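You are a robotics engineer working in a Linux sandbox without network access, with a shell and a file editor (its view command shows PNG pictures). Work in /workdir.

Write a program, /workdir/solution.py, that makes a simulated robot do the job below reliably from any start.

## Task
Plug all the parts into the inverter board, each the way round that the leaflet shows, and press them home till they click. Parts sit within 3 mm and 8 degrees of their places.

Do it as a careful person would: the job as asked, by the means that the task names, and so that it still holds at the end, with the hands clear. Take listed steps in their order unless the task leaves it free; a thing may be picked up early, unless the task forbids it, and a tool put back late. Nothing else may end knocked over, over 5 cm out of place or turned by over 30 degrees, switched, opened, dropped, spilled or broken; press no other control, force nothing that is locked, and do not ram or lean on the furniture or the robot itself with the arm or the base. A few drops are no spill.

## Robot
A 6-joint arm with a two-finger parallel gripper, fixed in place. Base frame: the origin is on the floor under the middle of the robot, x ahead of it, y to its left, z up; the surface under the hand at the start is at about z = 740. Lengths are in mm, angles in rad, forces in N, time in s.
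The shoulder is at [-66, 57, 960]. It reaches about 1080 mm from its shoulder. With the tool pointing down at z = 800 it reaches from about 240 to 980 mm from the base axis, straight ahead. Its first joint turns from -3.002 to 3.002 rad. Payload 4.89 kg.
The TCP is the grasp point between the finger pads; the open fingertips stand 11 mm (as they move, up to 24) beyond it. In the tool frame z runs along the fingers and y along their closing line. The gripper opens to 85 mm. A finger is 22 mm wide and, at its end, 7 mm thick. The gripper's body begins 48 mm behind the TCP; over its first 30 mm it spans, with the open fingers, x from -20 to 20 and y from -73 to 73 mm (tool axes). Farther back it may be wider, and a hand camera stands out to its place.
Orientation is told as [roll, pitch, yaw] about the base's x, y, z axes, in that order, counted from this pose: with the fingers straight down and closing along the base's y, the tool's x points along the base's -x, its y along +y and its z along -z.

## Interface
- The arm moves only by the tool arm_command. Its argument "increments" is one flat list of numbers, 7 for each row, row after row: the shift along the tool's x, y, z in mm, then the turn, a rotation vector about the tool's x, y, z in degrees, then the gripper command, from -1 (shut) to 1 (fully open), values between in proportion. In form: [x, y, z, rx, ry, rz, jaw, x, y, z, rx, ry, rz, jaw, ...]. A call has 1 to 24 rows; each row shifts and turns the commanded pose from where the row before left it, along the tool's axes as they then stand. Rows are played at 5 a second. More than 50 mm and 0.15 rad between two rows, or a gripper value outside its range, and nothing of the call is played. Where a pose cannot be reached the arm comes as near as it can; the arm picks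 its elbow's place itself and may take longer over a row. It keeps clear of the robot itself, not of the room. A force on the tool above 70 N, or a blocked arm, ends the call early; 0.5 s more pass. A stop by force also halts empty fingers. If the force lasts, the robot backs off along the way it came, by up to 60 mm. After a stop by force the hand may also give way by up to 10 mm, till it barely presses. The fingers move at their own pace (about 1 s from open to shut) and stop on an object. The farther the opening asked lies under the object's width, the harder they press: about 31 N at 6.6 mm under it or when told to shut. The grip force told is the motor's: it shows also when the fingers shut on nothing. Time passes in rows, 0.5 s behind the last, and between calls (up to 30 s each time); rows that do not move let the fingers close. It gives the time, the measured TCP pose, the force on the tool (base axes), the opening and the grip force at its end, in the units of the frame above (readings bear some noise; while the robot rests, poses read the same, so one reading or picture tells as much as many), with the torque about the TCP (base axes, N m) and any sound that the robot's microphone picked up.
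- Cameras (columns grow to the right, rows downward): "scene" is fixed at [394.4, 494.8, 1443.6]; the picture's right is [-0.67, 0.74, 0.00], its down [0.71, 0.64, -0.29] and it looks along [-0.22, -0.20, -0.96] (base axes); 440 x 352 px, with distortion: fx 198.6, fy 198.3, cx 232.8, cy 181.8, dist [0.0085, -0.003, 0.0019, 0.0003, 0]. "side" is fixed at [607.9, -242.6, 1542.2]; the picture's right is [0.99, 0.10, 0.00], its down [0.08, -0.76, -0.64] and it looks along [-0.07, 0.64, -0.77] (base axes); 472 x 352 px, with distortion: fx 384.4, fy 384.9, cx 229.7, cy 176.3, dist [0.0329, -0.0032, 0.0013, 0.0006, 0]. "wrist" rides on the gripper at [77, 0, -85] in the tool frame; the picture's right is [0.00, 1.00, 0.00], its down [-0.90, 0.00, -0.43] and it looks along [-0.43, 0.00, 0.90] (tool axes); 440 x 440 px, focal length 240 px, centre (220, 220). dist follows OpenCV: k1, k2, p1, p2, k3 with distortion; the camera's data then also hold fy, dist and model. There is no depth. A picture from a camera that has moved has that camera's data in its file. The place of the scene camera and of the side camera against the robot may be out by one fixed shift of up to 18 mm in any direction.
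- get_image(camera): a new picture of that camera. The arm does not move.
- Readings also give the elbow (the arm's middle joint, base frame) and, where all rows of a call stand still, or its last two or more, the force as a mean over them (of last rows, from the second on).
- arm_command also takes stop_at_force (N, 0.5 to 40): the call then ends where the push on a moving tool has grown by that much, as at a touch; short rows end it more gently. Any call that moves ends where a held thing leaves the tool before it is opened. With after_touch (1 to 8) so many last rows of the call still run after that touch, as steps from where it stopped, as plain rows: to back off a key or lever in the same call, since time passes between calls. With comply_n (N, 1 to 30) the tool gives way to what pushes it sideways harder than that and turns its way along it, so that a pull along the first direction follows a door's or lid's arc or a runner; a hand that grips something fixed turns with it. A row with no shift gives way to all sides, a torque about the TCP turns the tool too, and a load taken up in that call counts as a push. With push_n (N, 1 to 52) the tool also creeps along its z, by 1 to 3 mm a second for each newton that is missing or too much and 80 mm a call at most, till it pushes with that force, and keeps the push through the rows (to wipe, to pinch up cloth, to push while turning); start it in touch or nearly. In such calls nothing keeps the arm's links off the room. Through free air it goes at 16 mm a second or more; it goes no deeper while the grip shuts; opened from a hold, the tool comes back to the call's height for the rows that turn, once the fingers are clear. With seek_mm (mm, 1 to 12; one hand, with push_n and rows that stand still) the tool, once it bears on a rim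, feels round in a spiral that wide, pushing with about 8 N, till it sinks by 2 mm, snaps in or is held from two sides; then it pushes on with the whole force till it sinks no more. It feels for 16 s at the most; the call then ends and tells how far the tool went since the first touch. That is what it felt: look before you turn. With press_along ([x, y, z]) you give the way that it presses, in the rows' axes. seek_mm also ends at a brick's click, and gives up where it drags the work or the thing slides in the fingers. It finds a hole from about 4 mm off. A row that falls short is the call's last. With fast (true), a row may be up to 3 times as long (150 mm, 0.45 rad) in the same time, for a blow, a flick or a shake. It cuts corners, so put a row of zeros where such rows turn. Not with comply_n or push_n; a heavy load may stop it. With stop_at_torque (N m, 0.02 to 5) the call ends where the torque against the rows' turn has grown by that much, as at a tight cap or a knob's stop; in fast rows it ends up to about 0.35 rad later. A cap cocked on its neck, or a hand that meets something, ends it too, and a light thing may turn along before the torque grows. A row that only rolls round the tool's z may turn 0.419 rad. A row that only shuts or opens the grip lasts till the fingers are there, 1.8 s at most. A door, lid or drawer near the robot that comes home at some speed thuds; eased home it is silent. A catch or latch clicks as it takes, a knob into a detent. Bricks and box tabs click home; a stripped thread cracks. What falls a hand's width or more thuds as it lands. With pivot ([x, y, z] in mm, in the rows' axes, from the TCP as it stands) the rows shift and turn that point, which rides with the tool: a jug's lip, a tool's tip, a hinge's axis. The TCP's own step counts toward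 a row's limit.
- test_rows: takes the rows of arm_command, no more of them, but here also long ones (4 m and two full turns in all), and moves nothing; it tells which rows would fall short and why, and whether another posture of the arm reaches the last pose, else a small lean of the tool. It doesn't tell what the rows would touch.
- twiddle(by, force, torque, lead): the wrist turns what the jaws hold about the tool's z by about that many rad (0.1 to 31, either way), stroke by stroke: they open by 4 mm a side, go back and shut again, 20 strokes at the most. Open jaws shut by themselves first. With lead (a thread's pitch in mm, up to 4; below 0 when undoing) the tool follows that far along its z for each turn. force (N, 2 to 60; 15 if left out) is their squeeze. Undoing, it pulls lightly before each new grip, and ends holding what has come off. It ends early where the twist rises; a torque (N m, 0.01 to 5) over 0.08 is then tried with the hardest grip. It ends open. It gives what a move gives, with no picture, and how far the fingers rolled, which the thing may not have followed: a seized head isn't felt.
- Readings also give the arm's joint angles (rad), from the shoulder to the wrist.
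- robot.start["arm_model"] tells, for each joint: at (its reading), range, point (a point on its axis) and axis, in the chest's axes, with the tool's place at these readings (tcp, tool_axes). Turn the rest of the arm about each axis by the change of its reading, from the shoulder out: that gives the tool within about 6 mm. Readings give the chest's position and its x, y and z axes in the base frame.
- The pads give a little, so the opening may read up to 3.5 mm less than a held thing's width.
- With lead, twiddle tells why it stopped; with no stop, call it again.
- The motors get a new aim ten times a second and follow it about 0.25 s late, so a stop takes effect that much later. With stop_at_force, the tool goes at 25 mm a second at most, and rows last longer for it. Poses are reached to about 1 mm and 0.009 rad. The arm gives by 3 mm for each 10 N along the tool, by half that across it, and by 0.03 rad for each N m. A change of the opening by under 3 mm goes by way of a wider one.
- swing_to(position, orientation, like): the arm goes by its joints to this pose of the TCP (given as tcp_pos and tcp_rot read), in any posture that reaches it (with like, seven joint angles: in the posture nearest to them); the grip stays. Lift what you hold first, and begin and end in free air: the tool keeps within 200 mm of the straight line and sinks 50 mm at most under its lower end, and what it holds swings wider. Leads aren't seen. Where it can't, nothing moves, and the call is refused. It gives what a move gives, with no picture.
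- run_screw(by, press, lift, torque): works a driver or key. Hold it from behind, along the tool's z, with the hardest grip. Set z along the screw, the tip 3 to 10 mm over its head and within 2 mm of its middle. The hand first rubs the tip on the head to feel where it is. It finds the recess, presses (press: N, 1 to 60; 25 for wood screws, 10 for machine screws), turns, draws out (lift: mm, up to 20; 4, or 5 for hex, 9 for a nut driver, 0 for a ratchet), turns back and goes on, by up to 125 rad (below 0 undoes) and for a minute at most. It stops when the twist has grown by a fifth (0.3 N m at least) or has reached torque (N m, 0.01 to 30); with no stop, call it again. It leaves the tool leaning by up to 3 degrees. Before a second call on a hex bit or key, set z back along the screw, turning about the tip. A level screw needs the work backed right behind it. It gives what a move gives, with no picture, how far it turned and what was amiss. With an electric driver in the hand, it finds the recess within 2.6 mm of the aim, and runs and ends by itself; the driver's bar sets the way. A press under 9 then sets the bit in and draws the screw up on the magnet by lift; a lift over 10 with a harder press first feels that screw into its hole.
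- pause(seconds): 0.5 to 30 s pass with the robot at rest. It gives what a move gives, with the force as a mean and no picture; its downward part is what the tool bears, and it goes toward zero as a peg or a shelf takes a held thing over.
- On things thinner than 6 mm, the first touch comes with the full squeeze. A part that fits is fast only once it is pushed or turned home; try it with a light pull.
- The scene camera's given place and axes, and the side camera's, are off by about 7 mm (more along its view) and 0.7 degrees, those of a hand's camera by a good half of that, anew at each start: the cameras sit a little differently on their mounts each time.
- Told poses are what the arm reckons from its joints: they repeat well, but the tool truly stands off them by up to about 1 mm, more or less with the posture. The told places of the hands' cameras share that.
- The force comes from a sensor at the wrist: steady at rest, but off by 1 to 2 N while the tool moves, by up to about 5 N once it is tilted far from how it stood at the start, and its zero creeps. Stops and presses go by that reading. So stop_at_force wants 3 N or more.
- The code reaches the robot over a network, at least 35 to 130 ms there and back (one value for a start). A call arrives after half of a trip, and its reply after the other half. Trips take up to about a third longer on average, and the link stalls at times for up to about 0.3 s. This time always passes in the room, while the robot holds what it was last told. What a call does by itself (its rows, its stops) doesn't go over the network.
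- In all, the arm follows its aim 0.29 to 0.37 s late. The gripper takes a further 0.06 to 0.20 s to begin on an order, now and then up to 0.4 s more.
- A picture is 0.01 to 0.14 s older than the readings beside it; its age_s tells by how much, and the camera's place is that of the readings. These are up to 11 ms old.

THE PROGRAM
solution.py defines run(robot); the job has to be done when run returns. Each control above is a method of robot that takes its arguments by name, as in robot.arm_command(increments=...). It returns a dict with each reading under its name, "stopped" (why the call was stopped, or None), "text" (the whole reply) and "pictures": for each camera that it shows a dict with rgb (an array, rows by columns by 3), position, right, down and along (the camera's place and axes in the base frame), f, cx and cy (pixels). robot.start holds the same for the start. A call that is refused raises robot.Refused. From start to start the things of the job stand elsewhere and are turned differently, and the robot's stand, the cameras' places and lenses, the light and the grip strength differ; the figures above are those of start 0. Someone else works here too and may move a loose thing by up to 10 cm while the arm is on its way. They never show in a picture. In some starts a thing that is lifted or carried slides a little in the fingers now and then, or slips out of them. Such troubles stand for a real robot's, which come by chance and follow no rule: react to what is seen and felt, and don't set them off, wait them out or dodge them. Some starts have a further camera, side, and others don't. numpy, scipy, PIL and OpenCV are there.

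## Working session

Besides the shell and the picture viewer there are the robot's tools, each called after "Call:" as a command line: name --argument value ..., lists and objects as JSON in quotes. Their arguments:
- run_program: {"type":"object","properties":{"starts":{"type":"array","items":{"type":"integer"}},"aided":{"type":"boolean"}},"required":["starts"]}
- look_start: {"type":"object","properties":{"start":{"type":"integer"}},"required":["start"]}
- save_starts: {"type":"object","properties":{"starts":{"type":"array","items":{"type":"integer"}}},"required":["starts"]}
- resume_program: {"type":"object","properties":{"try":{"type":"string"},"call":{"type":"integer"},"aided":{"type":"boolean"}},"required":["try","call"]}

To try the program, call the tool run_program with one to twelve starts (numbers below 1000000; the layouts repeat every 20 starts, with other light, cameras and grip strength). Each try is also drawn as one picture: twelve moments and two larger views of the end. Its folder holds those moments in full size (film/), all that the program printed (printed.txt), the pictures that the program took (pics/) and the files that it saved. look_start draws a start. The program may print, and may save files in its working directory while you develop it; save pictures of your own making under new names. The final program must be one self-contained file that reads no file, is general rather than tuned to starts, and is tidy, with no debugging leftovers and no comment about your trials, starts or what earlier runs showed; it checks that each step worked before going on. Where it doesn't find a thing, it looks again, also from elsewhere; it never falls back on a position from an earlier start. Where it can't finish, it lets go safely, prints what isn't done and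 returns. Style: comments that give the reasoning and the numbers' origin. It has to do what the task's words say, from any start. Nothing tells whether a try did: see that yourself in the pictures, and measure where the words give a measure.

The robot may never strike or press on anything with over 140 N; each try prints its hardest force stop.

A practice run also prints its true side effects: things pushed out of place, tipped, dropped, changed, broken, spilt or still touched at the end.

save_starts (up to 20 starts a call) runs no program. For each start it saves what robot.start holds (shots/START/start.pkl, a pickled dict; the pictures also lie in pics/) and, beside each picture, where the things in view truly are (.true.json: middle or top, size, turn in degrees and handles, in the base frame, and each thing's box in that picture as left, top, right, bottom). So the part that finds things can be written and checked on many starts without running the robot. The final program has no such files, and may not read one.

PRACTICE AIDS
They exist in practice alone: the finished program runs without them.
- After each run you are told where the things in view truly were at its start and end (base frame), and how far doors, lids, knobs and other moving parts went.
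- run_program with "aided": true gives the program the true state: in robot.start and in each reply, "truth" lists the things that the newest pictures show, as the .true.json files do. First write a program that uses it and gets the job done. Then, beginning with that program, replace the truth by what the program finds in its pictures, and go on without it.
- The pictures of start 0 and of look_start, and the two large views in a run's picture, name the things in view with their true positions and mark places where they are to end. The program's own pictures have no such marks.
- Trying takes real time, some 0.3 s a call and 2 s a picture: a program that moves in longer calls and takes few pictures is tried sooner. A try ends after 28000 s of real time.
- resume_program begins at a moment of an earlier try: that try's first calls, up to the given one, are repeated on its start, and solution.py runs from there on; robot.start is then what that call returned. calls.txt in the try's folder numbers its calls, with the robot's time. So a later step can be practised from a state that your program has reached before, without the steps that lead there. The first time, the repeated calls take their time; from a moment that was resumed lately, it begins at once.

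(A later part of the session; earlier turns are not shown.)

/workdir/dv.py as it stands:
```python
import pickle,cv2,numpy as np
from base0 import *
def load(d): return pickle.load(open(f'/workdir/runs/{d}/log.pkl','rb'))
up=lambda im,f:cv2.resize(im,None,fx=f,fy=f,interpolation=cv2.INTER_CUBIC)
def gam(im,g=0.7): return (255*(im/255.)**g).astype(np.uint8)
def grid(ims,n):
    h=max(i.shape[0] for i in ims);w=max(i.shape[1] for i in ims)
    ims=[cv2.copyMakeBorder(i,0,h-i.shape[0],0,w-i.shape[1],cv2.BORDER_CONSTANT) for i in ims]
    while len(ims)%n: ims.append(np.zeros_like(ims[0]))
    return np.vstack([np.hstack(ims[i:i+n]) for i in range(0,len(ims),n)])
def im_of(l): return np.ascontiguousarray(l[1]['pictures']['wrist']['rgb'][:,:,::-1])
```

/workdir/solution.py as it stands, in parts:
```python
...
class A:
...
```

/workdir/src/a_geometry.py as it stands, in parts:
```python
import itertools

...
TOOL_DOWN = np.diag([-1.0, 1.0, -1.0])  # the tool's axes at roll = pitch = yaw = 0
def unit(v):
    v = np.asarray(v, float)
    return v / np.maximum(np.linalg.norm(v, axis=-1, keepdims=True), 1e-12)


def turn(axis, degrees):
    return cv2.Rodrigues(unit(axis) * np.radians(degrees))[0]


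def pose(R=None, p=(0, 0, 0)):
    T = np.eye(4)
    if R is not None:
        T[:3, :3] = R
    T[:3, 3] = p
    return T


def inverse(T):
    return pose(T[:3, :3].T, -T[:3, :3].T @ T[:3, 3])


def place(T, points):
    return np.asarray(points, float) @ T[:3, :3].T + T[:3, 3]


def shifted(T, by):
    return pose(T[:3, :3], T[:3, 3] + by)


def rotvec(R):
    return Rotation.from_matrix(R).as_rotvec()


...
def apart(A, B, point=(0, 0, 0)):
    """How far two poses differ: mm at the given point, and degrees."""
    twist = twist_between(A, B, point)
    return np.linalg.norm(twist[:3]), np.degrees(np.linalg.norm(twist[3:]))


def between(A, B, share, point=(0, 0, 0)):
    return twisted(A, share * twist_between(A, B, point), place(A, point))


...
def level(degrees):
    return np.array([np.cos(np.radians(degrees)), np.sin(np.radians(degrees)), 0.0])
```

```bash
cd /workdir && cat > src/c_kinematics.py <<'EOF'

# ======================================================================================
# The arm's kinematics. Link lengths and joint ranges are those of the robot's arm model.
# ======================================================================================

SHOULDER = np.array([60.0, 0.0, 960.0])  # where the first two axes meet
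UPPER_ARM, FOREARM, SIDE_OFFSET, WRIST_OFFSET, HAND = 425.0, 392.0, 134.0, 100.0, 242.0
# The ranges, less a margin; the elbow and the fifth joint also keep off their singular ends.
JOINTS_LOW = np.array([-2.9, -1.6, 0.22, -1.1, 0.35, -3.0])
JOINTS_HIGH = np.array([2.9, 1.9, 2.8, 4.7, 2.8, 3.0])


def joints_for(T):
    """Joint angles for a tool pose, elbow up and wrist as at the start; None if out of reach."""
    z = T[:3, 2]
    w = T[:3, 3] - HAND * z - SHOULDER
    far = math.hypot(w[0], w[1])
    if far < SIDE_OFFSET + 40:
        return None
    q1 = math.atan2(w[1], w[0]) - math.asin(SIDE_OFFSET / far)
    c, s = math.cos(q1), math.sin(q1)
    out, side = z[0] * c + z[1] * s, z[1] * c - z[0] * s
    slope = math.atan2(-out, -z[2])  # of the link between the fourth and the fifth joint
    x = w[0] * c + w[1] * s - WRIST_OFFSET * math.cos(slope)
    h = w[2] + WRIST_OFFSET * math.sin(slope)
    bend = (x * x + h * h - UPPER_ARM ** 2 - FOREARM ** 2) / (2 * UPPER_ARM * FOREARM)
    if abs(bend) >= 1:
        return None
    q3 = math.acos(bend)
    q2 = math.atan2(x, h) - math.atan2(FOREARM * math.sin(q3), UPPER_ARM + FOREARM * bend)
    link = np.array([c * math.cos(slope), s * math.cos(slope), -math.sin(slope)])
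    q = np.array([q1, q2, q3, q2 + q3 - slope, math.acos(max(-1.0, min(1.0, side))),
                  math.atan2(T[:3, 1] @ link, -T[:3, 0] @ link)])
    return q if (q > JOINTS_LOW).all() and (q < JOINTS_HIGH).all() else None


def chain(q):
    """The tool's pose at these joint angles, and the middles of the elbow and the three wrists."""
    out, side = level(math.degrees(q[0])), level(math.degrees(q[0]) + 90)
    elbow = SHOULDER + UPPER_ARM * (math.sin(q[1]) * out + math.cos(q[1]) * Z)
    forearm_end = elbow + FOREARM * (math.sin(q[1] + q[2]) * out + math.cos(q[1] + q[2]) * Z)
    slope = q[1] + q[2] - q[3]
    link = math.cos(slope) * out - math.sin(slope) * Z
    ahead = -math.sin(slope) * out - math.cos(slope) * Z
    z = math.cos(q[4]) * side + math.sin(q[4]) * ahead
    across = math.cos(q[4]) * ahead - math.sin(q[4]) * side
    x = -math.cos(q[5]) * link - math.sin(q[5]) * across
    y = math.sin(q[5]) * link - math.cos(q[5]) * across
    second = forearm_end + SIDE_OFFSET * side
    third = second + WRIST_OFFSET * link
    return pose(np.array([x, y, z]).T, third + HAND * z), np.array([elbow, forearm_end, second, third])
EOF
sed -i 's/^import itertools$/import itertools\nimport math/' src/a_geometry.py
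cat > base1.py <<'EOF'
import pickle,time
for f in ['a_geometry','b_shapes','c_kinematics']: exec(open(f'/workdir/src/{f}.py').read())
np.set_printoptions(suppress=True,precision=2,linewidth=160)
class Arm:
    def __init__(s,robot):
        s.r=robot; s.note(robot.start); s.aim=s.T.copy(); s.w=s.reply['gripper_width'] if s.reply['grasp_force']<5 else 0; s.log=[]
    def note(s,r):
        s.reply=r; s.T=pose(Rotation.from_euler('xyz',r['tcp_rot']).as_matrix()@TOOL_DOWN,r['tcp_pos'])
    def play(s,poses,rest=0,**k):
        poses=list(poses)+[poses[-1] if len(poses) else s.aim]*rest
        for i in range(0,len(poses),24):
            rows=[];A=s.aim
            for B in poses[i:i+24]:
                D=inverse(A)@B; rows+=[*D[:3,3],*np.degrees(rotvec(D[:3,:3])),min(1,s.w/42.5-1)]; A=B
            s.note(s.r.arm_command(increments=[float(x) for x in rows],**k)); s.aim=A
            if s.reply['stopped'] or 'push_n' in k:
                s.aim=pose(A[:3,:3],s.T[:3,3]); break
        return s.reply
    def line(s,T,step=45,rest=1,**k):
        d,a=apart(s.aim,T); n=max(1,int(np.ceil(max(d/step,a/8))))
        return s.play([between(s.aim,T,(i+1)/n) for i in range(n)],rest,**k)
    def swing(s,T,rest=1):
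        qa,qb=joints_for(s.aim),joints_for(T); assert qb is not None
        n=2
        while True:
            P=[pose(chain(qa+(qb-qa)*i/n)[0][:3,:3],between(s.aim,T,i/n)[:3,3]) for i in range(n+1)]
            if all(apart(a,b)[0]<48 and apart(a,b)[1]<8.3 for a,b in zip(P,P[1:])): break
            n+=1
        return s.play(P[1:-1]+[T],rest)
    def grip(s,w): s.w=w; return s.play([s.aim],1)
    def pic(s,tag=''):
        r=s.r.get_image(camera='wrist'); s.log.append((tag,dict(r),dict(s.reply))); return r
    def save(s): pickle.dump(s.log,open('log.pkl','wb'))
    def show(s,tag,Bd):
        r=s.reply; extra=[l for l in r['text'].split('\n') if not l.split(':')[0] in('t','tcp_pos','tcp_rot','ft_force','torque','gripper_width','grasp_force','joint angles','elbow','chest position','chest axes',"joints allow a turn about the tool's z of")]
        print(tag,r['t'],place(inverse(Bd),s.T[:3,3]),'F',np.array(r['ft_force'])@Bd[:3,:3],'M',np.array(r['torque'])@Bd[:3,:3],'w',r['gripper_width'],r['grasp_force'],extra,{k:v for k,v in r.items() if 'sound' in k or 'hear' in k})
def tip(w): return 11+np.sqrt(57.5**2-(37-(85.4-w)/2)**2)-44
EOF
cat > t1.py <<'EOF'
def run(robot):
    a=Arm(robot); Bd=pose(turn(Z,-45.016),[615,331.72,746.7])
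    def P(u,v,z,yaw=0): return Bd@pose(turn(Z,yaw)@TOOL_DOWN,[u,v,z])
    for (nu,su,sv,du,dv) in [(200,26,58,0,0),(270,-24,58,1.0,0),(-200,26,13,0,1.0),(-270,-24,13,0,-1.8)]:
        a.w=24; yaw=0
        a.swing(P(nu,120-5.2,150,yaw)); 
        z=9.6+17+24   # fingertips 17 above the seat
        a.line(P(nu,120-5.2,z,yaw)); a.show('at',Bd); a.pic('open')
        a.grip(0); a.show('grip',Bd); g=place(inverse(Bd),a.T[:3,3])
        a.line(P(nu,120-5.2,z+20,yaw),step=10); a.show('lift',Bd); a.pic('held')
        a.line(P(nu,120-5.2,150,yaw)); a.swing(P(su+du,sv-4.7+dv,150,yaw))
        zs=41+17+24
        a.line(P(su+du,sv-4.7+dv,zs+13,yaw),rest=2); a.show('hover',Bd); a.pic('hover')
        a.line(P(su+du,sv-4.7+dv,zs-3,yaw),step=1.5,rest=0,stop_at_force=5); a.show('touch',Bd)
        for i in range(12):
            a.line(shifted(a.aim,-2*Z),rest=1); a.show(' push',Bd)
            if a.reply['ft_force'][2]>42: break
        a.pic('pushed')
        a.line(pose(a.aim[:3,:3],[*a.aim[:2,3],a.T[2,3]])); a.show('relax',Bd)
        a.grip(22); a.line(shifted(a.aim,70*Z)); a.pic('left')
    a.save()
EOF
cat base1.py t1.py > solution.py; python3 -c "
exec(open('base1.py').read())
q=np.array([0.291, 0.037, 1.644, 1.681, 1.571, 0.29]);T,p=chain(q);print(T,p,joints_for(T))
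q=np.array([0.291, 0.37, 1.644, 2.3, 1.0, -1.29]);T,p=chain(q);print(joints_for(T))"
```

```text
[[  -1.     -0.      0.    505.67]
 [  -0.      1.     -0.    273.31]
 [  -0.     -0.     -1.   1099.6 ]
 [   0.      0.      0.      1.  ]] [[  75.06    4.51 1384.71]
 [ 448.3   116.3  1341.6 ]
 [ 409.86  244.66 1341.6 ]
 [ 505.65  273.35 1341.6 ]] [0.29 0.04 1.64 1.68 1.57 0.29]
[ 0.29  0.37  1.64  2.3   1.   -1.29]
```

Call:
run_program --starts '[0]' --aided true

```text
start 0: the program ran to its end; ended at 121 s after 112 calls; force stops 0; side effects: none; picture: runs/006_start0/film.png
truly, at the start (base frame, mm): gate driver card middle [555.0, 555.0, 771.0], turned -45.0 degrees; gate driver card middle [505.0, 604.0, 771.0], turned -45.0 degrees; gate driver card middle [838.0, 272.0, 771.0], turned -45.0 degrees; gate driver card middle [887.0, 223.0, 771.0], turned -45.0 degrees; round capacitor middle [255.0, 595.0, 763.0], turned 130.0 degrees; round capacitor middle [428.0, 436.0, 771.0], turned -130.0 degrees; round capacitor middle [614.0, 551.0, 771.0], turned -11.0 degrees; ring choke middle [927.0, 294.0, 757.0], turned 3.0 degrees; current sensor middle [744.0, 103.0, 755.0], turned -104.0 degrees; control card middle [749.0, 169.0, 774.0], turned -45.0 degrees; black relay middle [710.0, 140.0, 765.0], turned 50.0 degrees; yellow fuse middle [515.0, 269.0, 752.0], turned 102.0 degrees; yellow fuse middle [358.0, 659.0, 744.0], turned 101.0 degrees; orange terminal block middle [341.0, 454.0, 763.0], turned -135.0 degrees; green terminal block middle [786.0, 378.0, 763.0], turned -136.0 degrees
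truly, at the end (base frame, mm): gate driver card middle [640.0, 320.0, 802.0], turned -45.0 degrees; gate driver card middle [605.0, 355.0, 802.0], turned -45.0 degrees; gate driver card middle [672.0, 352.0, 802.0], turned -45.0 degrees; gate driver card middle [637.0, 387.0, 802.0], turned -45.0 degrees; round capacitor middle [255.0, 595.0, 763.0], turned 130.0 degrees; round capacitor middle [428.0, 436.0, 771.0], turned -130.0 degrees; round capacitor middle [615.0, 551.0, 771.0], turned -11.0 degrees; ring choke middle [927.0, 294.0, 757.0], turned 3.0 degrees; current sensor middle [744.0, 103.0, 755.0], turned -104.0 degrees; control card middle [749.0, 169.0, 774.0], turned -45.0 degrees; black relay middle [710.0, 140.0, 765.0], turned 51.0 degrees; yellow fuse middle [515.0, 269.0, 752.0], turned 102.0 degrees; yellow fuse middle [358.0, 659.0, 744.0], turned 101.0 degrees; orange terminal block middle [341.0, 454.0, 763.0], turned -135.0 degrees; green terminal block middle [786.0, 378.0, 763.0], turned -135.0 degrees; inverter main board middle [616.0, 332.0, 770.0], turned -45.0 degrees
.61 18.3 ] M [-0.18 -0.04 -0.02] w 10.4 31.1 [] {}
 push 84.1 [25.89  8.9  82.3 ] F [-3.04 -4.46 22.5 ] M [-0.23  0.04 -0.01] w 10.4 30.7 [] {}
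 push 85.1 [25.89  8.9  82.3 ] F [-3.75 -5.73 27.  ] M [-0.21  0.01 -0.02] w 10.4 30.8 [] {}
 push 86.2 [25.89  9.04 82.2 ] F [-4.38 -6.79 31.1 ] M [-0.23 -0.   -0.01] w 10.4 30.8 [] {}
 push 87.2 [25.89  9.04 82.2 ] F [-4.88 -7.85 35.4 ] M [-0.25  0.03 -0.01] w 10.7 31.0 [] {}
relax 88.3 [25.96  9.11 82.3 ] F [-0.64  0.49  1.1 ] M [-0.03 -0.1   0.  ] w 10.4 31.1 [] {}
at 94.6 [-269.92  115.1    51.6 ] F [-0.49 -0.21  0.2 ] M [ 0.01 -0.09  0.01] w 24.4 0.1 [] {}
grip 96.0 [-269.99  115.17   51.7 ] F [-0.64  0.07  0.8 ] M [ 0.03 -0.11 -0.01] w 10.7 30.6 ['mean force: [-0.28, 0.54, 0.45]'] {}
lift 97.3 [-270.06  114.53   71.4 ] F [-0.14 -0.   -0.6 ] M [-0.01 -0.05  0.  ] w 10.7 30.4 [] {}
hover 102.0 [-23.82   6.98  95.9 ] F [-0.71 -0.    0.2 ] M [-0.02 -0.11  0.01] w 10.7 31.2 ['mean force: [0.05, 0.25, -0.37]'] {}
touch 104.1 [-23.89   7.9   88.6 ] F [-0.5   0.21  0.4 ] M [ 0.08 -0.05  0.01] w 10.7 31.0 ["stopped in row 8: the force on the tool changed by as much as was asked; the commanded pose now lies on the row's line, as far along as the tool got"] {}
 push 105.2 [-23.82   7.97  88.6 ] F [-0.71  2.69  1.8 ] M [ 0.16 -0.08  0.01] w 10.7 30.1 [] {}
 push 106.2 [-23.82   8.11  88.6 ] F [-0.92  1.48  6.6 ] M [ 0.09 -0.04  0.  ] w 10.7 31.0 [] {}
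 push 107.2 [-23.89   8.18  87.3 ] F [-1.63  0.49  9.9 ] M [ 0.08 -0.08 -0.01] w 10.7 30.9 [] {}
 push 108.2 [-23.68   8.11  86.8 ] F [-1.98 -0.28 11.9 ] M [ 0.11 -0.09  0.  ] w 10.7 30.8 [] {}
 push 109.3 [-23.89   8.18  83.5 ] F [-1.41  1.27  9.2 ] M [ 0.07 -0.08  0.02] w 10.7 30.8 ['heard: snap'] {'heard': 'snap'}
 push 110.3 [-24.03   8.18  82.5 ] F [-2.05  0.64 12.9 ] M [ 0.05 -0.09  0.01] w 10.7 29.8 [] {}
 push 111.3 [-23.96   8.25  82.5 ] F [-2.12 -0.42 15.  ] M [ 0.06 -0.05  0.01] w 10.7 30.8 [] {}
 push 112.3 [-23.96   8.25  82.5 ] F [-2.76 -0.92 19.5 ] M [-0.01 -0.06  0.02] w 10.7 31.0 [] {}
 push 113.4 [-23.96   8.25  82.4 ] F [-3.11 -2.55 23.7 ] M [ 0.04 -0.06  0.02] w 10.7 30.6 [] {}
 push 114.4 [-23.96   8.11  82.3 ] F [-2.83 -0.99 27.8 ] M [0.07 0.04 0.02] w 10.7 30.8 [] {}
 push 115.4 [-23.89   8.32  82.3 ] F [-3.25 -4.1  32.1 ] M [-0.01  0.06  0.02] w 10.4 30.9 [] {}
 push 116.4 [-23.75   8.32  82.  ] F [-3.75 -3.32 35.9 ] M [0.04 0.04 0.03] w 10.4 31.4 [] {}
relax 117.5 [-23.75   8.32  82.2 ] F [-0.43  6.79 -0.5 ] M [ 0.23 -0.11  0.02] w 10.4 30.5 [] {}
```

```bash
cd /workdir && cut -c1-170 runs/006_start0/printed.txt | grep -v '^ push.*\[\] {}$' ; echo; cut -c1-120 runs/006_start0/printed.txt | sed -n 1,22p
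```

```text
at 5.6 [199.67 115.44  50.1 ] F [-0.35 -0.07  0.5 ] M [ 0.01 -0.07  0.  ] w 24.4 0.1 [] {}
grip 7.3 [199.67 115.44  50.2 ] F [-0.14 -0.28  0.6 ] M [ 0.04 -0.04  0.  ] w 10.7 30.3 ['mean force: [-0.33, 0.17, 0.54]'] {}
lift 8.5 [199.53 115.58  70.4 ] F [-0.21 -0.5   0.  ] M [ 0.04 -0.04  0.  ] w 10.7 30.9 [] {}
hover 12.8 [25.67 53.24 95.4 ] F [-0.14 -0.14  0.1 ] M [ 0.01 -0.04  0.03] w 10.4 31.2 ['mean force: [-0.12, 0.1, -0.33]'] {}
touch 15.2 [26.3  53.45 87.3 ] F [ 0.07 -0.21 -0.4 ] M [ 0.04 -0.03 -0.02] w 10.4 30.7 ["stopped in row 9: the force on the tool changed by as much as was asked; the comm
 push 20.3 [25.88 53.59 81.8 ] F [-1.48 -1.49  8.7 ] M [-0.08 -0.11  0.  ] w 10.4 30.4 ['heard: snap'] {'heard': 'snap'}
relax 28.6 [25.88 53.87 81.3 ] F [2.33 0.5  0.9 ] M [-0.01 -0.13  0.  ] w 10.7 31.0 [] {}
at 34.9 [269.18 115.39  50.8 ] F [-0.35  0.21  0.1 ] M [-0.04 -0.06  0.  ] w 24.4 0.0 [] {}
grip 36.4 [269.18 115.39  50.9 ] F [-0.35  0.07  0.2 ] M [-0.01 -0.08 -0.01] w 10.7 30.9 ['mean force: [-0.12, 0.5, 0.16]'] {}
lift 37.6 [269.11 114.9   70.5 ] F [-0.28 -0.14 -0.3 ] M [-0.01 -0.06 -0.01] w 10.7 30.9 [] {}
hover 42.5 [-24.11  53.22  95.1 ] F [-0.71 -0.    0.4 ] M [-0.03 -0.11  0.02] w 10.4 30.7 ['mean force: [-0.07, 0.34, -0.06]'] {}
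touch 44.7 [-24.11  53.65  88.2 ] F [-0.57 -0.   -0.7 ] M [ 0.08 -0.03 -0.02] w 10.4 30.5 ["stopped in row 8: the force on the tool changed by as much as was asked; the c
 push 49.8 [-24.61  53.58  83.2 ] F [-1.13 -1.7   9.3 ] M [-0.13 -0.01 -0.02] w 10.4 30.3 ['heard: snap'] {'heard': 'snap'}
relax 58.1 [-24.47  53.44  81.8 ] F [0.14 3.54 0.3 ] M [ 0.07 -0.03 -0.01] w 10.4 30.7 [] {}
at 63.8 [-200.62  113.99   51.1 ] F [-0.49 -0.07  0.2 ] M [ 0.01 -0.08  0.  ] w 24.1 0.1 [] {}
grip 65.5 [-200.77  114.83   51.4 ] F [-0.21  3.04  0.4 ] M [ 0.16 -0.04  0.  ] w 10.7 31.0 ['mean force: [1.06, 1.67, 0.48]'] {}
lift 66.7 [-200.55  114.48   71.  ] F [-0.35 -0.35 -0.7 ] M [ 0.06 -0.08 -0.01] w 10.7 30.5 [] {}
hover 73.1 [26.17  9.04 95.3 ] F [-0.64 -0.21  0.1 ] M [ 0.01 -0.12  0.01] w 10.7 31.3 ['mean force: [-0.15, 0.25, 0.18]'] {}
touch 74.9 [26.39  8.41 90.1 ] F [-0.85 -0.14  0.2 ] M [-0.04 -0.11  0.  ] w 10.4 31.0 ["stopped in row 6: the force on the tool changed by as much as was asked; the comm
 push 81.0 [25.89  8.76 82.4 ] F [-1.56 -1.7   9.9 ] M [-0.1  -0.03 -0.01] w 10.4 30.9 ['heard: snap'] {'heard': 'snap'}
relax 88.3 [25.96  9.11 82.3 ] F [-0.64  0.49  1.1 ] M [-0.03 -0.1   0.  ] w 10.4 31.1 [] {}
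at 94.6 [-269.92  115.1    51.6 ] F [-0.49 -0.21  0.2 ] M [ 0.01 -0.09  0.01] w 24.4 0.1 [] {}
grip 96.0 [-269.99  115.17   51.7 ] F [-0.64  0.07  0.8 ] M [ 0.03 -0.11 -0.01] w 10.7 30.6 ['mean force: [-0.28, 0.54, 0.45]'] {}
lift 97.3 [-270.06  114.53   71.4 ] F [-0.14 -0.   -0.6 ] M [-0.01 -0.05  0.  ] w 10.7 30.4 [] {}
hover 102.0 [-23.82   6.98  95.9 ] F [-0.71 -0.    0.2 ] M [-0.02 -0.11  0.01] w 10.7 31.2 ['mean force: [0.05, 0.25, -0.37]'] {}
touch 104.1 [-23.89   7.9   88.6 ] F [-0.5   0.21  0.4 ] M [ 0.08 -0.05  0.01] w 10.7 31.0 ["stopped in row 8: the force on the tool changed by as much as was asked; the 
 push 109.3 [-23.89   8.18  83.5 ] F [-1.41  1.27  9.2 ] M [ 0.07 -0.08  0.02] w 10.7 30.8 ['heard: snap'] {'heard': 'snap'}
relax 117.5 [-23.75   8.32  82.2 ] F [-0.43  6.79 -0.5 ] M [ 0.23 -0.11  0.02] w 10.4 30.5 [] {}

at 5.6 [199.67 115.44  50.1 ] F [-0.35 -0.07  0.5 ] M [ 0.01 -0.07  0.  ] w 24.4 0.1 [] {}
grip 7.3 [199.67 115.44  50.2 ] F [-0.14 -0.28  0.6 ] M [ 0.04 -0.04  0.  ] w 10.7 30.3 ['mean force: [-0.33, 0.17, 0.54
lift 8.5 [199.53 115.58  70.4 ] F [-0.21 -0.5   0.  ] M [ 0.04 -0.04  0.  ] w 10.7 30.9 [] {}
hover 12.8 [25.67 53.24 95.4 ] F [-0.14 -0.14  0.1 ] M [ 0.01 -0.04  0.03] w 10.4 31.2 ['mean force: [-0.12, 0.1, -0.33]
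touch 15.2 [26.3  53.45 87.3 ] F [ 0.07 -0.21 -0.4 ] M [ 0.04 -0.03 -0.02] w 10.4 30.7 ["stopped in row 9: the force on 
 push 16.2 [26.16 53.45 87.3 ] F [ 1.49 -1.2   3.9 ] M [ 0.02 -0.11 -0.02] w 10.4 31.1 [] {}
 push 17.2 [26.02 53.45 86.9 ] F [-0.92 -1.91  6.9 ] M [ 0.   -0.08 -0.01] w 10.4 31.0 [] {}
 push 18.3 [26.09 53.38 86.  ] F [-1.2  -2.48  9.4 ] M [ 0.01 -0.04  0.  ] w 10.4 31.3 [] {}
 push 19.3 [26.02 53.31 85.4 ] F [-1.34 -2.33 11.8 ] M [-0.08 -0.05  0.01] w 10.4 30.8 [] {}
 push 20.3 [25.88 53.59 81.8 ] F [-1.48 -1.49  8.7 ] M [-0.08 -0.11  0.  ] w 10.4 30.4 ['heard: snap'] {'heard': 'snap'}
 push 21.3 [25.74 53.59 81.3 ] F [ 0.5  -1.91 11.9 ] M [-0.12 -0.11  0.  ] w 10.4 31.0 [] {}
 push 22.4 [25.81 53.66 81.3 ] F [-2.12 -3.82 17.2 ] M [-0.08 -0.06 -0.01] w 10.4 30.6 [] {}
 push 23.4 [25.95 53.66 81.3 ] F [-2.76 -4.88 21.2 ] M [-0.11 -0.06 -0.01] w 10.4 30.6 [] {}
 push 24.4 [25.95 53.66 81.3 ] F [-3.39 -6.51 25.6 ] M [-0.06 -0.06 -0.02] w 10.4 31.1 [] {}
 push 25.4 [25.95 53.66 81.2 ] F [-3.32 -7.   29.1 ] M [-0.17 -0.01 -0.02] w 10.7 30.4 [] {}
 push 26.5 [25.88 53.73 81.2 ] F [-1.55 -7.5  31.6 ] M [-0.18 -0.03 -0.01] w 10.7 30.8 [] {}
 push 27.5 [26.02 53.73 81.1 ] F [-3.89 -8.56 35.5 ] M [-0.19  0.04 -0.01] w 10.7 30.1 [] {}
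relax 28.6 [25.88 53.87 81.3 ] F [2.33 0.5  0.9 ] M [-0.01 -0.13  0.  ] w 10.7 31.0 [] {}
at 34.9 [269.18 115.39  50.8 ] F [-0.35  0.21  0.1 ] M [-0.04 -0.06  0.  ] w 24.4 0.0 [] {}
grip 36.4 [269.18 115.39  50.9 ] F [-0.35  0.07  0.2 ] M [-0.01 -0.08 -0.01] w 10.7 30.9 ['mean force: [-0.12, 0.5, 0.16
lift 37.6 [269.11 114.9   70.5 ] F [-0.28 -0.14 -0.3 ] M [-0.01 -0.06 -0.01] w 10.7 30.9 [] {}
hover 42.5 [-24.11  53.22  95.1 ] F [-0.71 -0.    0.4 ] M [-0.03 -0.11  0.02] w 10.4 30.7 ['mean force: [-0.07, 0.34, -0
```

```bash
cd /workdir && export OMP_NUM_THREADS=1 && python3 -c "
import dv,cv2
L=dv.load('006_start0')
ims=[dv.up(dv.gam(dv.im_of(l))[130:400,90:350].copy(),1.5) for l in L]
cv2.imwrite('v/a.png',dv.grid(ims[:10],5))
"
```

```text
(no output)
```

View /workdir/v/a.png

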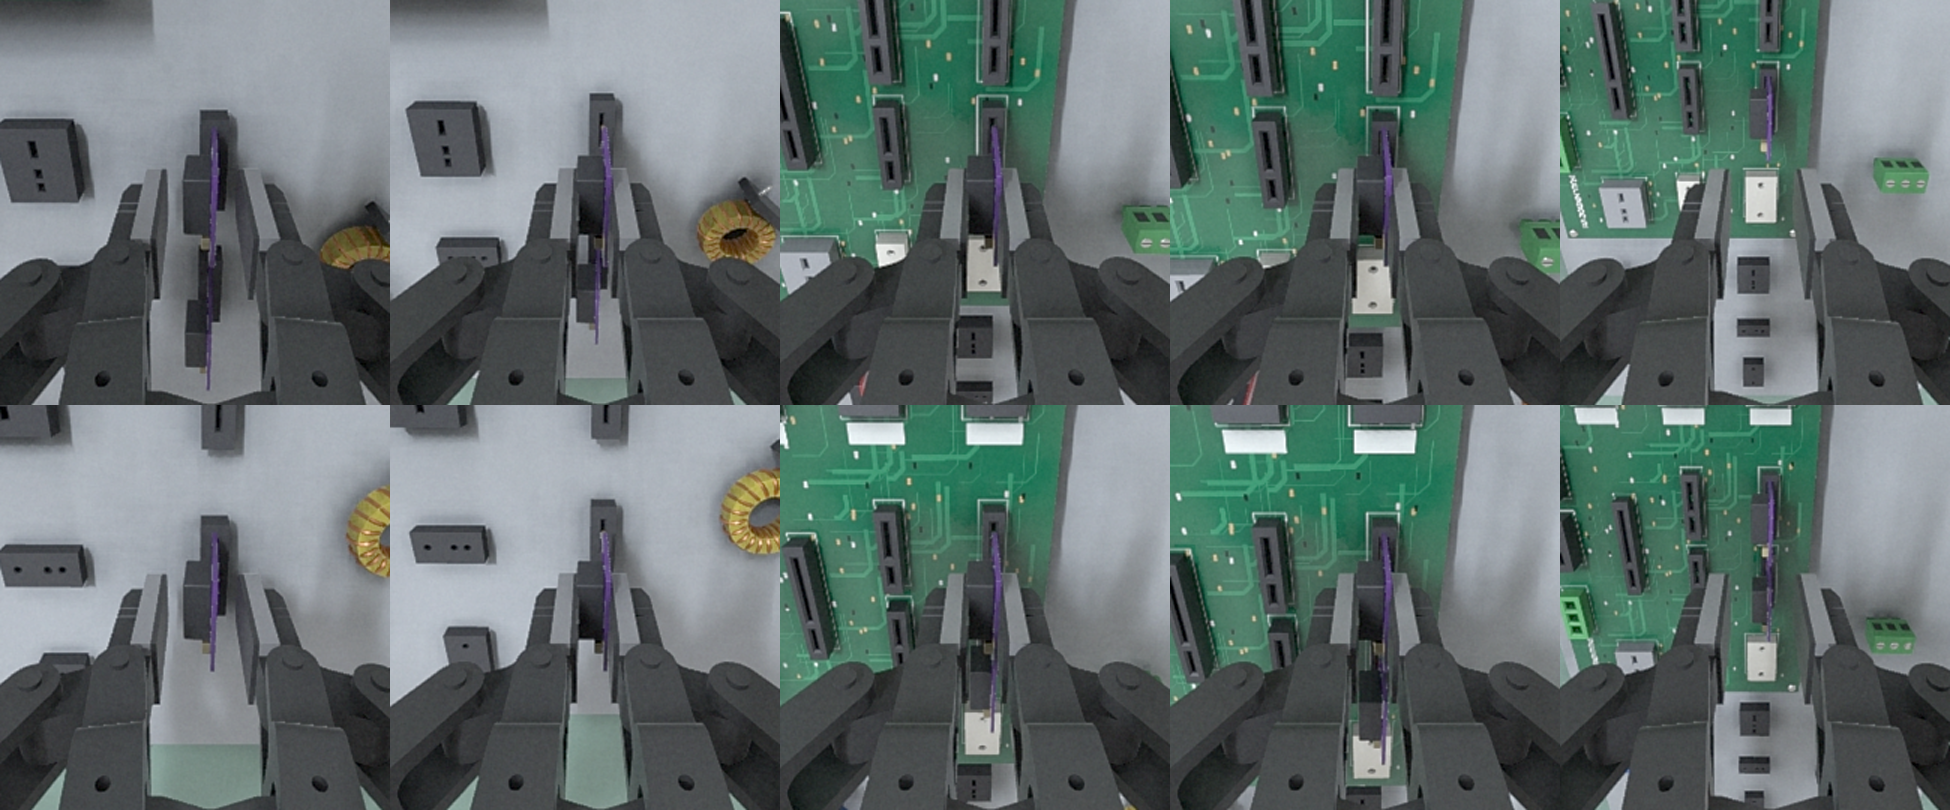

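```bash
cd /workdir
cat > t2.py <<'EOF'
def grasp(close,down,tipc,w):
    y=unit(close);z=unit(down); return pose(np.array([np.cross(y,z),y,z]).T,np.array(tipc)-z*tip(w))
def run(robot):
    a=Arm(robot); Bd=pose(turn(Z,-45.016),[615,331.72,746.7])
    PP={k:[T for s,T in L if s==0] for k,(p,L) in pickle.load(open('/workdir/parts.pkl','rb')).items()}
    s=np.sqrt(.5)
    jobs=[('round capacitor',(-94,58,38),30,6,X,-Z,[0,0,20]),
          ('current sensor',(95,8,39),30,6.5,X,[0,-s,-s],[0,-5+7.8,17-7.8]),
          ('black relay',(100,-36,41),26,8.7,Y,-Z,[0,0,8]),
          ('yellow fuse',(0,-68,44),29,11.5,-X,[0,s,-s],[0,2.2-7.8,15-7.8]),
          ('green terminal block',(55,-72,41),17,8.4,Y,-Z,[0,0,6]),
          ('orange terminal block',(-112,-73,41),17,8.4,Y,-Z,[0,0,6])]
    for name,seat,w,pl,c,d,tc in jobs:
        Tp=PP[name][0]; Ts=Bd@pose(None,seat); ok=None
        for sg in (1,-1):
            G=grasp(sg*np.array(c),d,tc,w)
            if (Tp@G)[2,0]>-0.2 and joints_for(Tp@G) is not None and joints_for(Ts@G) is not None: ok=G;break
        if ok is None: print(name,'no ik'); continue
        print(name,joints_for(Tp@G),joints_for(Ts@G))
        a.w=w+14; P=Tp@G
        a.swing(pose(P[:3,:3],[*P[:2,3],930])); a.line(shifted(P,30*Z)); a.line(P,step=10); a.show('at',Bd); a.pic('open')
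        a.grip(0); a.show('grip',Bd)
        a.line(shifted(P,25*Z),step=10); a.show('lift',Bd); a.pic('held')
        a.line(pose(P[:3,:3],[*P[:2,3],930])); S=Ts@G
        a.swing(pose(S[:3,:3],[*S[:2,3],930])); a.line(shifted(S,(pl+25)*Z)); a.line(shifted(S,(pl+4)*Z),step=7,rest=2); print('want',place(inverse(Bd),S[:3,3])); a.show('hover',Bd); a.pic('hover')
        a.line(shifted(S,-3*Z),step=1.5,rest=0,stop_at_force=5); a.show('touch',Bd); n=0
        for i in range(14):
            a.line(shifted(a.aim,-2*Z),rest=1); a.show(' push',Bd)
            if n or 'heard' in a.reply: n+=1
            if a.reply['ft_force'][2]>36 or n>2: break
        a.pic('pushed')
        a.line(pose(a.aim[:3,:3],[*a.aim[:2,3],a.T[2,3]])); a.show('relax',Bd)
        a.grip(w+7); a.line(shifted(a.aim,-30*a.aim[:3,2]),step=10); a.pic('left'); a.line(pose(a.aim[:3,:3],[*a.aim[:2,3],930]))
        a.save()
EOF
cat base1.py t2.py > solution.py
```

```text
(no output)
```

Call:
run_program --starts '[0]' --aided true

```text
start 0: the program crashed; ended at 81 s after 68 calls; force stops 0; side effects: none; picture: runs/007_start0/film.png
truly, at the start (base frame, mm): gate driver card middle [555.0, 555.0, 771.0], turned -45.0 degrees; gate driver card middle [505.0, 604.0, 771.0], turned -45.0 degrees; gate driver card middle [838.0, 272.0, 771.0], turned -45.0 degrees; gate driver card middle [887.0, 223.0, 771.0], turned -45.0 degrees; round capacitor middle [255.0, 595.0, 763.0], turned 130.0 degrees; round capacitor middle [428.0, 436.0, 771.0], turned -130.0 degrees; round capacitor middle [614.0, 551.0, 771.0], turned -11.0 degrees; ring choke middle [927.0, 294.0, 757.0], turned 3.0 degrees; current sensor middle [744.0, 103.0, 755.0], turned -104.0 degrees; control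 card middle [749.0, 169.0, 774.0], turned -45.0 degrees; black relay middle [710.0, 140.0, 765.0], turned 50.0 degrees; yellow fuse middle [515.0, 269.0, 752.0], turned 102.0 degrees; yellow fuse middle [358.0, 659.0, 744.0], turned 101.0 degrees; orange terminal block middle [341.0, 454.0, 763.0], turned -135.0 degrees; green terminal block middle [786.0, 378.0, 763.0], turned -136.0 degrees
truly, at the end (base frame, mm): gate driver card middle [555.0, 555.0, 771.0], turned -45.0 degrees; gate driver card middle [505.0, 604.0, 771.0], turned -45.0 degrees; gate driver card middle [838.0, 272.0, 771.0], turned -45.0 degrees; gate driver card middle [887.0, 223.0, 771.0], turned -45.0 degrees; round capacitor middle [286.0, 554.0, 763.0], turned -138.0 degrees; round capacitor middle [428.0, 436.0, 771.0], turned -130.0 degrees; round capacitor middle [614.0, 551.0, 771.0], turned -11.0 degrees; ring choke middle [927.0, 294.0, 757.0], turned 3.0 degrees; current sensor middle [744.0, 103.0, 755.0], turned -104.0 degrees; control card middle [749.0, 169.0, 774.0], turned -45.0 degrees; black relay middle [710.0, 140.0, 765.0], turned 50.0 degrees; yellow fuse middle [515.0, 269.0, 752.0], turned 102.0 degrees; yellow fuse middle [358.0, 659.0, 744.0], turned 101.0 degrees; orange terminal block middle [341.0, 454.0, 763.0], turned -135.0 degrees; green terminal block middle [786.0, 378.0, 763.0], turned -136.0 degrees
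 w 0.0 25.1 [] {}
want [95.   27.59 64.99]
hover 58.6 [-510.89   63.69   93.4 ] F [-0.28 -0.    0.6 ] M [ 0.   -0.06  0.  ] w 0.0 24.7 ['mean force: [-0.22, 0.25, 0.15]'] {}
touch 61.1 [-507.92   52.81   85.8 ] F [-0.71  0.14  0.6 ] M [-0.02 -0.13  0.02] w 0.0 25.1 [] {}
 push 62.1 [-507.77   51.67   84.6 ] F [0.07 0.35 0.2 ] M [-0.05 -0.05 -0.01] w 0.0 24.9 [] {}
 push 63.1 [-507.07   49.55   83.8 ] F [-0.28  0.14  0.4 ] M [-0.03 -0.07  0.  ] w 0.0 24.7 [] {}
 push 64.2 [-507.07   48.56   82.4 ] F [-0.57 -0.14  0.5 ] M [ 0.02 -0.12  0.01] w 0.0 24.7 [] {}
 push 65.2 [-505.93   47.01   81.3 ] F [-0.49 -0.07  0.8 ] M [ 0.   -0.11  0.01] w 0.0 25.1 [] {}
 push 66.2 [-505.86   44.96   80.3 ] F [-0.07  0.07  0.3 ] M [ 0.01 -0.02  0.  ] w 0.0 24.6 [] {}
 push 67.2 [-505.08   43.9    79.  ] F [-0.71  0.14  0.2 ] M [-0.01 -0.13  0.02] w 0.0 24.5 [] {}
 push 68.2 [-505.3    41.71   78.1 ] F [-0.14  0.42 -0.1 ] M [-0.08 -0.06  0.  ] w 0.0 24.9 [] {}
 push 69.3 [-505.01   40.57   76.6 ] F [0.07 0.07 0.  ] M [-0.02 -0.01  0.02] w 0.0 25.0 [] {}
 push 70.3 [-504.31   38.74   75.5 ] F [-1.13  0.14  0.3 ] M [-0.03 -0.18  0.03] w 0.0 24.9 [] {}
 push 71.3 [-504.59   37.75   74.6 ] F [-0.21 -0.21  0.2 ] M [ 0.04 -0.06  0.  ] w 0.0 24.7 [] {}
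 push 72.3 [-503.6    35.48   73.7 ] F [-0.35  0.21  0.2 ] M [-0.03 -0.07  0.02] w 0.0 24.6 [] {}
 push 73.4 [-503.46   34.35   72.4 ] F [-0.21 -0.21  0.5 ] M [ 0.03 -0.07  0.01] w 0.0 25.0 [] {}
 push 74.4 [-502.96   32.3    71.  ] F [-1.06  0.21 -0.2 ] M [-0.05 -0.18  0.03] w 0.0 24.9 [] {}
 push 75.4 [-502.82   31.03   69.8 ] F [-0.35 -0.5  -0.2 ] M [ 0.08 -0.08  0.01] w 0.0 25.1 [] {}
relax 76.5 [-509.05   59.03   90.2 ] F [-0.85 -0.28  0.3 ] M [ 0.04 -0.15  0.  ] w 0.0 25.0 [] {}
black relay [ 0.01  0.66  1.66  2.33  1.57 -0.88] [0.16 0.58 1.7  2.28 1.57 0.95]
Traceback (most recent call last):
  File "solution.py", line 58, in run
    a.swing(pose(P[:3,:3],[*P[:2,3],930])); a.line(shifted(P,30*Z)); a.line(P,step=10); a.show('at',Bd); a.pic('open')
    ~~~~~~~^^^^^^^^^^^^^^^^^^^^^^^^^^^^^^^
  File "solution.py", line 26, in swing
    P=[pose(chain(qa+(qb-qa)*i/n)[0][:3,:3],between(s.aim,T,i/n)[:3,3]) for i in range(n+1)]
                      ~~^~~
TypeError: unsupported operand type(s) for -: 'float' and 'NoneType'
```

```bash
cd /workdir && cut -c1-330 runs/007_start0/printed.txt | grep -v '^ push' | head -30; head -40 runs/007_start0/calls.txt | cut -c1-200
```

```text
round capacitor [1.04 0.59 1.78 2.39 1.57 0.35] [0.5  0.65 1.55 2.19 1.57 2.85]
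at 4.7 [-440.78  -69.29   41.4 ] F [-0.64 -0.35  0.3 ] M [ 0.03 -0.1   0.01] w 44.0 0.0 [] {}
grip 6.2 [-440.85  -69.36   41.5 ] F [-0.35  0.35  0.  ] M [-0.04 -0.06  0.  ] w 30.0 30.9 ['mean force: [-0.2, 0.31, 0.13]'] {}
lift 7.6 [-440.71  -69.22   66.  ] F [-0.35 -0.07 -0.9 ] M [ 0.01 -0.05 -0.01] w 30.0 30.8 [] {}
want [-94.    58.    81.74]
hover 15.0 [-581.68  106.17   93.  ] F [ 0.28 -0.57 -0.2 ] M [0.07 0.04 0.  ] w 0.0 25.3 ['mean force: [-0.25, -0.25, -0.02]'] {}
touch 17.4 [-581.4   106.74   80.3 ] F [-1.13 -0.28  0.3 ] M [ 0.03 -0.17 -0.01] w 0.0 24.9 [] {}
relax 32.9 [-581.54  107.02   54.2 ] F [-0.35  0.49  0.  ] M [-0.1  -0.07 -0.01] w 0.0 24.9 [] {}
current sensor [ 0.02  0.83  2.    3.61  1.75 -2.95] [0.33 1.18 0.57 1.02 1.89 2.81]
at 46.4 [-561.17   83.27   16.5 ] F [ 6.79  3.68 11.5 ] M [-0.25 -0.28  0.18] w 44.8 2.0 [] {}
grip 48.3 [-563.29   80.01   17.9 ] F [ 4.1  -6.79 14.4 ] M [-0.26 -0.09  0.06] w 0.0 24.6 ['mean force: [0.47, -6.85, 14.11]'] {}
lift 49.7 [-551.62   88.72   30.7 ] F [-0.07  0.21 -0.5 ] M [-0.04 -0.03 -0.02] w 0.0 25.1 [] {}
want [95.   27.59 64.99]
hover 58.6 [-510.89   63.69   93.4 ] F [-0.28 -0.    0.6 ] M [ 0.   -0.06  0.  ] w 0.0 24.7 ['mean force: [-0.22, 0.25, 0.15]'] {}
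touch 61.1 [-507.92   52.81   85.8 ] F [-0.71  0.14  0.6 ] M [-0.02 -0.13  0.02] w 0.0 25.1 [] {}
relax 76.5 [-509.05   59.03   90.2 ] F [-0.85 -0.28  0.3 ] M [ 0.04 -0.15  0.  ] w 0.0 25.0 [] {}
black relay [ 0.01  0.66  1.66  2.33  1.57 -0.88] [0.16 0.58 1.7  2.28 1.57 0.95]
Traceback (most recent call last):
  File "solution.py", line 58, in run
    a.swing(pose(P[:3,:3],[*P[:2,3],930])); a.line(shifted(P,30*Z)); a.line(P,step=10); a.show('at',Bd); a.pic('open')
    ~~~~~~~^^^^^^^^^^^^^^^^^^^^^^^^^^^^^^^
  File "solution.py", line 26, in swing
    P=[pose(chain(qa+(qb-qa)*i/n)[0][:3,:3],between(s.aim,T,i/n)[:3,3]) for i in range(n+1)]
                      ~~^~~
TypeError: unsupported operand type(s) for -: 'float' and 'NoneType'
1 1.8 s arm_command
2 3.2 s arm_command
3 4.7 s arm_command
4 4.7 s get_image
5 6.2 s arm_command
6 7.6 s arm_command
7 7.6 s get_image
8 9.1 s arm_command
9 11.1 s arm_command
10 13.3 s arm_command
11 15.0 s arm_command
12 15.0 s get_image
13 17.4 s arm_command
14 18.5 s arm_command
15 19.5 s arm_command
16 20.5 s arm_command
17 21.5 s arm_command
18 22.6 s arm_command
19 23.6 s arm_command
20 24.6 s arm_command
21 25.6 s arm_command
22 26.7 s arm_command
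23 27.7 s arm_command
24 28.7 s arm_command
25 29.7 s arm_command
26 30.8 s arm_command
27 31.8 s arm_command
28 31.8 s get_image
29 32.9 s arm_command
30 34.5 s arm_command
31 36.0 s arm_command
32 36.0 s get_image
33 37.5 s arm_command
34 40.0 s arm_command
35 43.6 s arm_command
36 45.0 s arm_command
37 46.4 s arm_command
38 46.5 s get_image
39 48.3 s arm_command
40 49.7 s arm_command
```

View /workdir/runs/007_start0/film.png

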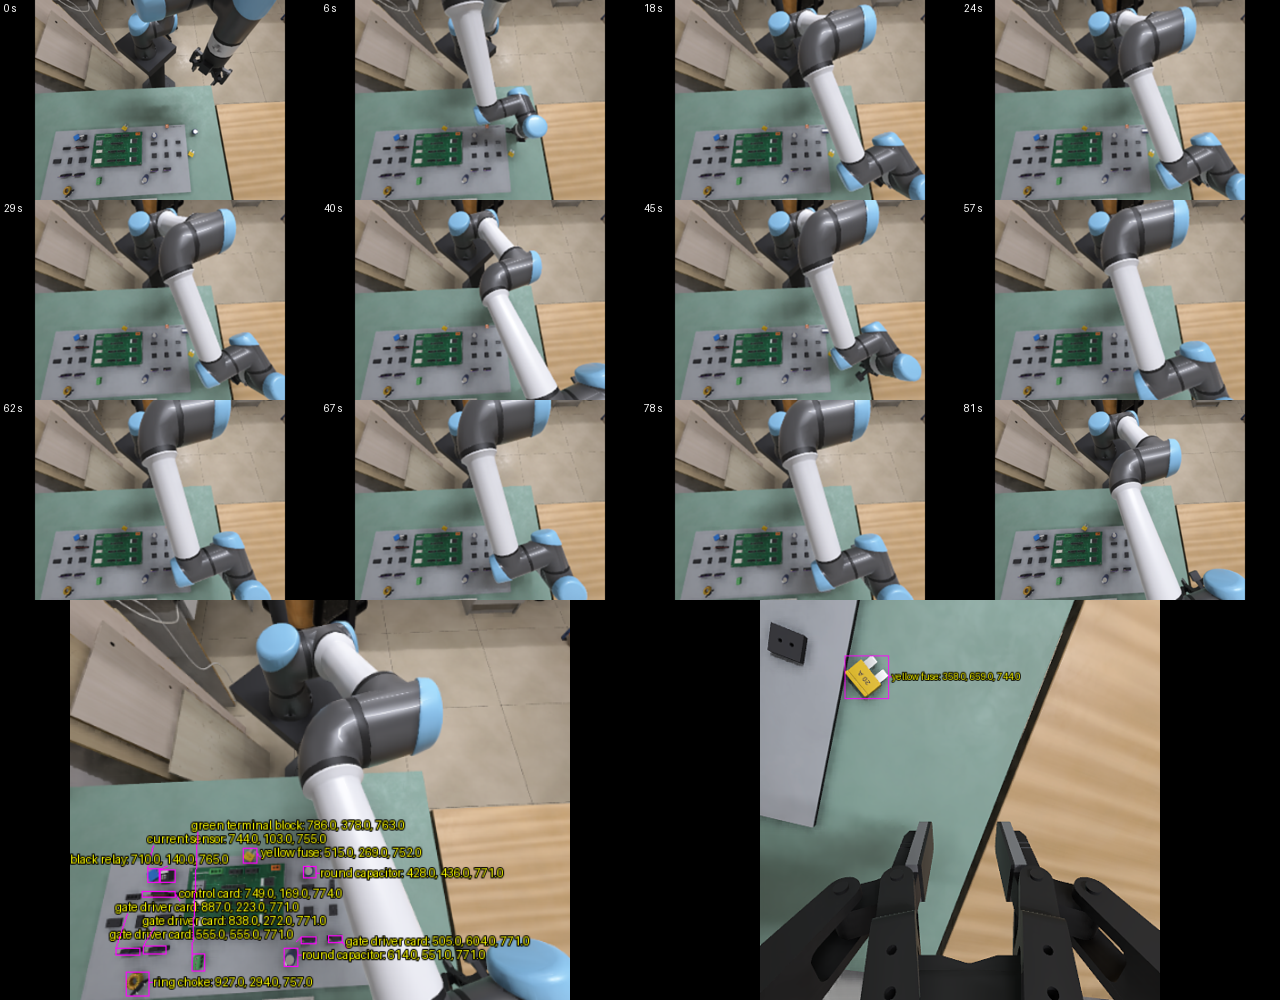

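```bash
cd /workdir && ls runs/007_start0 runs/007_start0/film runs/007_start0/pics; export OMP_NUM_THREADS=1; python3 -c "
import dv,cv2
L=dv.load('007_start0')
ims=[dv.gam(dv.im_of(l)) for l in L]
cv2.imwrite('v/a.png',dv.grid(ims[:4],4))
for l in L:
  print(l[0],[(t['centre'],t['tilt'],t['yaw']) for t in l[1].get('truth',[]) if 'capac' in t['name']])
"
```

```text
runs/007_start0:
calls.txt
film
film.png
log.pkl
pics
printed.txt
solution.py

runs/007_start0/film:
00_0s.png
01_6s.png
02_18s.png
03_24s.png
04_29s.png
05_40s.png
06_45s.png
07_57s.png
08_62s.png
09_67s.png
10_78s.png
11_81s.png

runs/007_start0/pics:
000_scene.json
000_scene.png
000_side.json
000_side.png
000_wrist.json
000_wrist.png
004_wrist.json
004_wrist.png
008_wrist.json
008_wrist.png
014_wrist.json
014_wrist.png
033_wrist.json
033_wrist.png
038_wrist.json
038_wrist.png
046_wrist.json
046_wrist.png
049_wrist.json
049_wrist.png
057_wrist.json
057_wrist.png
076_wrist.json
076_wrist.png
081_wrist.json
081_wrist.png
open [([255.0, 595.0, 763.0], 0, 130.0), ([428.0, 436.0, 771.0], 0, -130.0), ([614.0, 551.0, 771.0], 0, -11.0)]
held [([255.0, 595.0, 787.0], 0, 130.0), ([428.0, 436.0, 771.0], 0, -130.0), ([614.0, 551.0, 771.0], 0, -11.0)]
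hover [([286.0, 554.0, 763.0], 90, -138.0), ([428.0, 436.0, 771.0], 0, -130.0), ([614.0, 551.0, 771.0], 0, -11.0)]
pushed [([286.0, 554.0, 763.0], 90, -138.0), ([428.0, 436.0, 771.0], 0, -130.0), ([614.0, 551.0, 771.0], 0, -11.0)]
left [([286.0, 554.0, 763.0], 90, -138.0), ([428.0, 436.0, 771.0], 0, -130.0), ([614.0, 551.0, 771.0], 0, -11.0)]
open [([286.0, 554.0, 763.0], 90, -138.0), ([428.0, 436.0, 771.0], 0, -130.0), ([614.0, 551.0, 771.0], 0, -11.0)]
held [([286.0, 554.0, 763.0], 90, -138.0), ([428.0, 436.0, 771.0], 0, -130.0), ([614.0, 551.0, 771.0], 0, -11.0)]
hover [([286.0, 554.0, 763.0], 90, -138.0), ([428.0, 436.0, 771.0], 0, -130.0), ([614.0, 551.0, 771.0], 0, -11.0)]
pushed [([286.0, 554.0, 763.0], 90, -138.0), ([428.0, 436.0, 771.0], 0, -130.0), ([614.0, 551.0, 771.0], 0, -11.0)]
left [([286.0, 554.0, 763.0], 90, -138.0), ([428.0, 436.0, 771.0], 0, -130.0), ([614.0, 551.0, 771.0], 0, -11.0)]
```

```bash
cd /workdir && python3 - <<'EOF'
s=open('base1.py').read()
s=s.replace("""            if s.reply['stopped'] or 'push_n' in k:
                s.aim=pose(A[:3,:3],s.T[:3,3]); break""","""            if s.reply['stopped'] or 'push_n' in k:
                s.aim=pose(A[:3,:3],s.T[:3,3]) if apart(A,s.T)[1]<1 else s.T.copy()
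                if 'as much as was asked' not in (s.reply['stopped'] or 'as much as was asked'): print('STOP',s.reply['text'],apart(A,s.T)); raise Lost()
                break""").replace("class Arm:","class Lost(Exception): pass\nclass Arm:")
open('base1.py','w').write(s)
s=open('t2.py').read()
head,body=s.split("    for name,seat,w,pl,c,d,tc in jobs:\n")
body=''.join('  '+l+'\n' for l in body.splitlines())
s=head+"    for name,seat,w,pl,c,d,tc in jobs[1:]+jobs[:1]:\n      try:\n"+body+"      except Lost:\n          a.play([a.aim],2); a.show('after',Bd); print(apart(a.aim,a.T)); a.aim=a.T.copy()\n"
open('t2.py','w').write(s)
EOF
cat base1.py t2.py > solution.py; python3 -m py_compile solution.py
```

```text
(no output)
```

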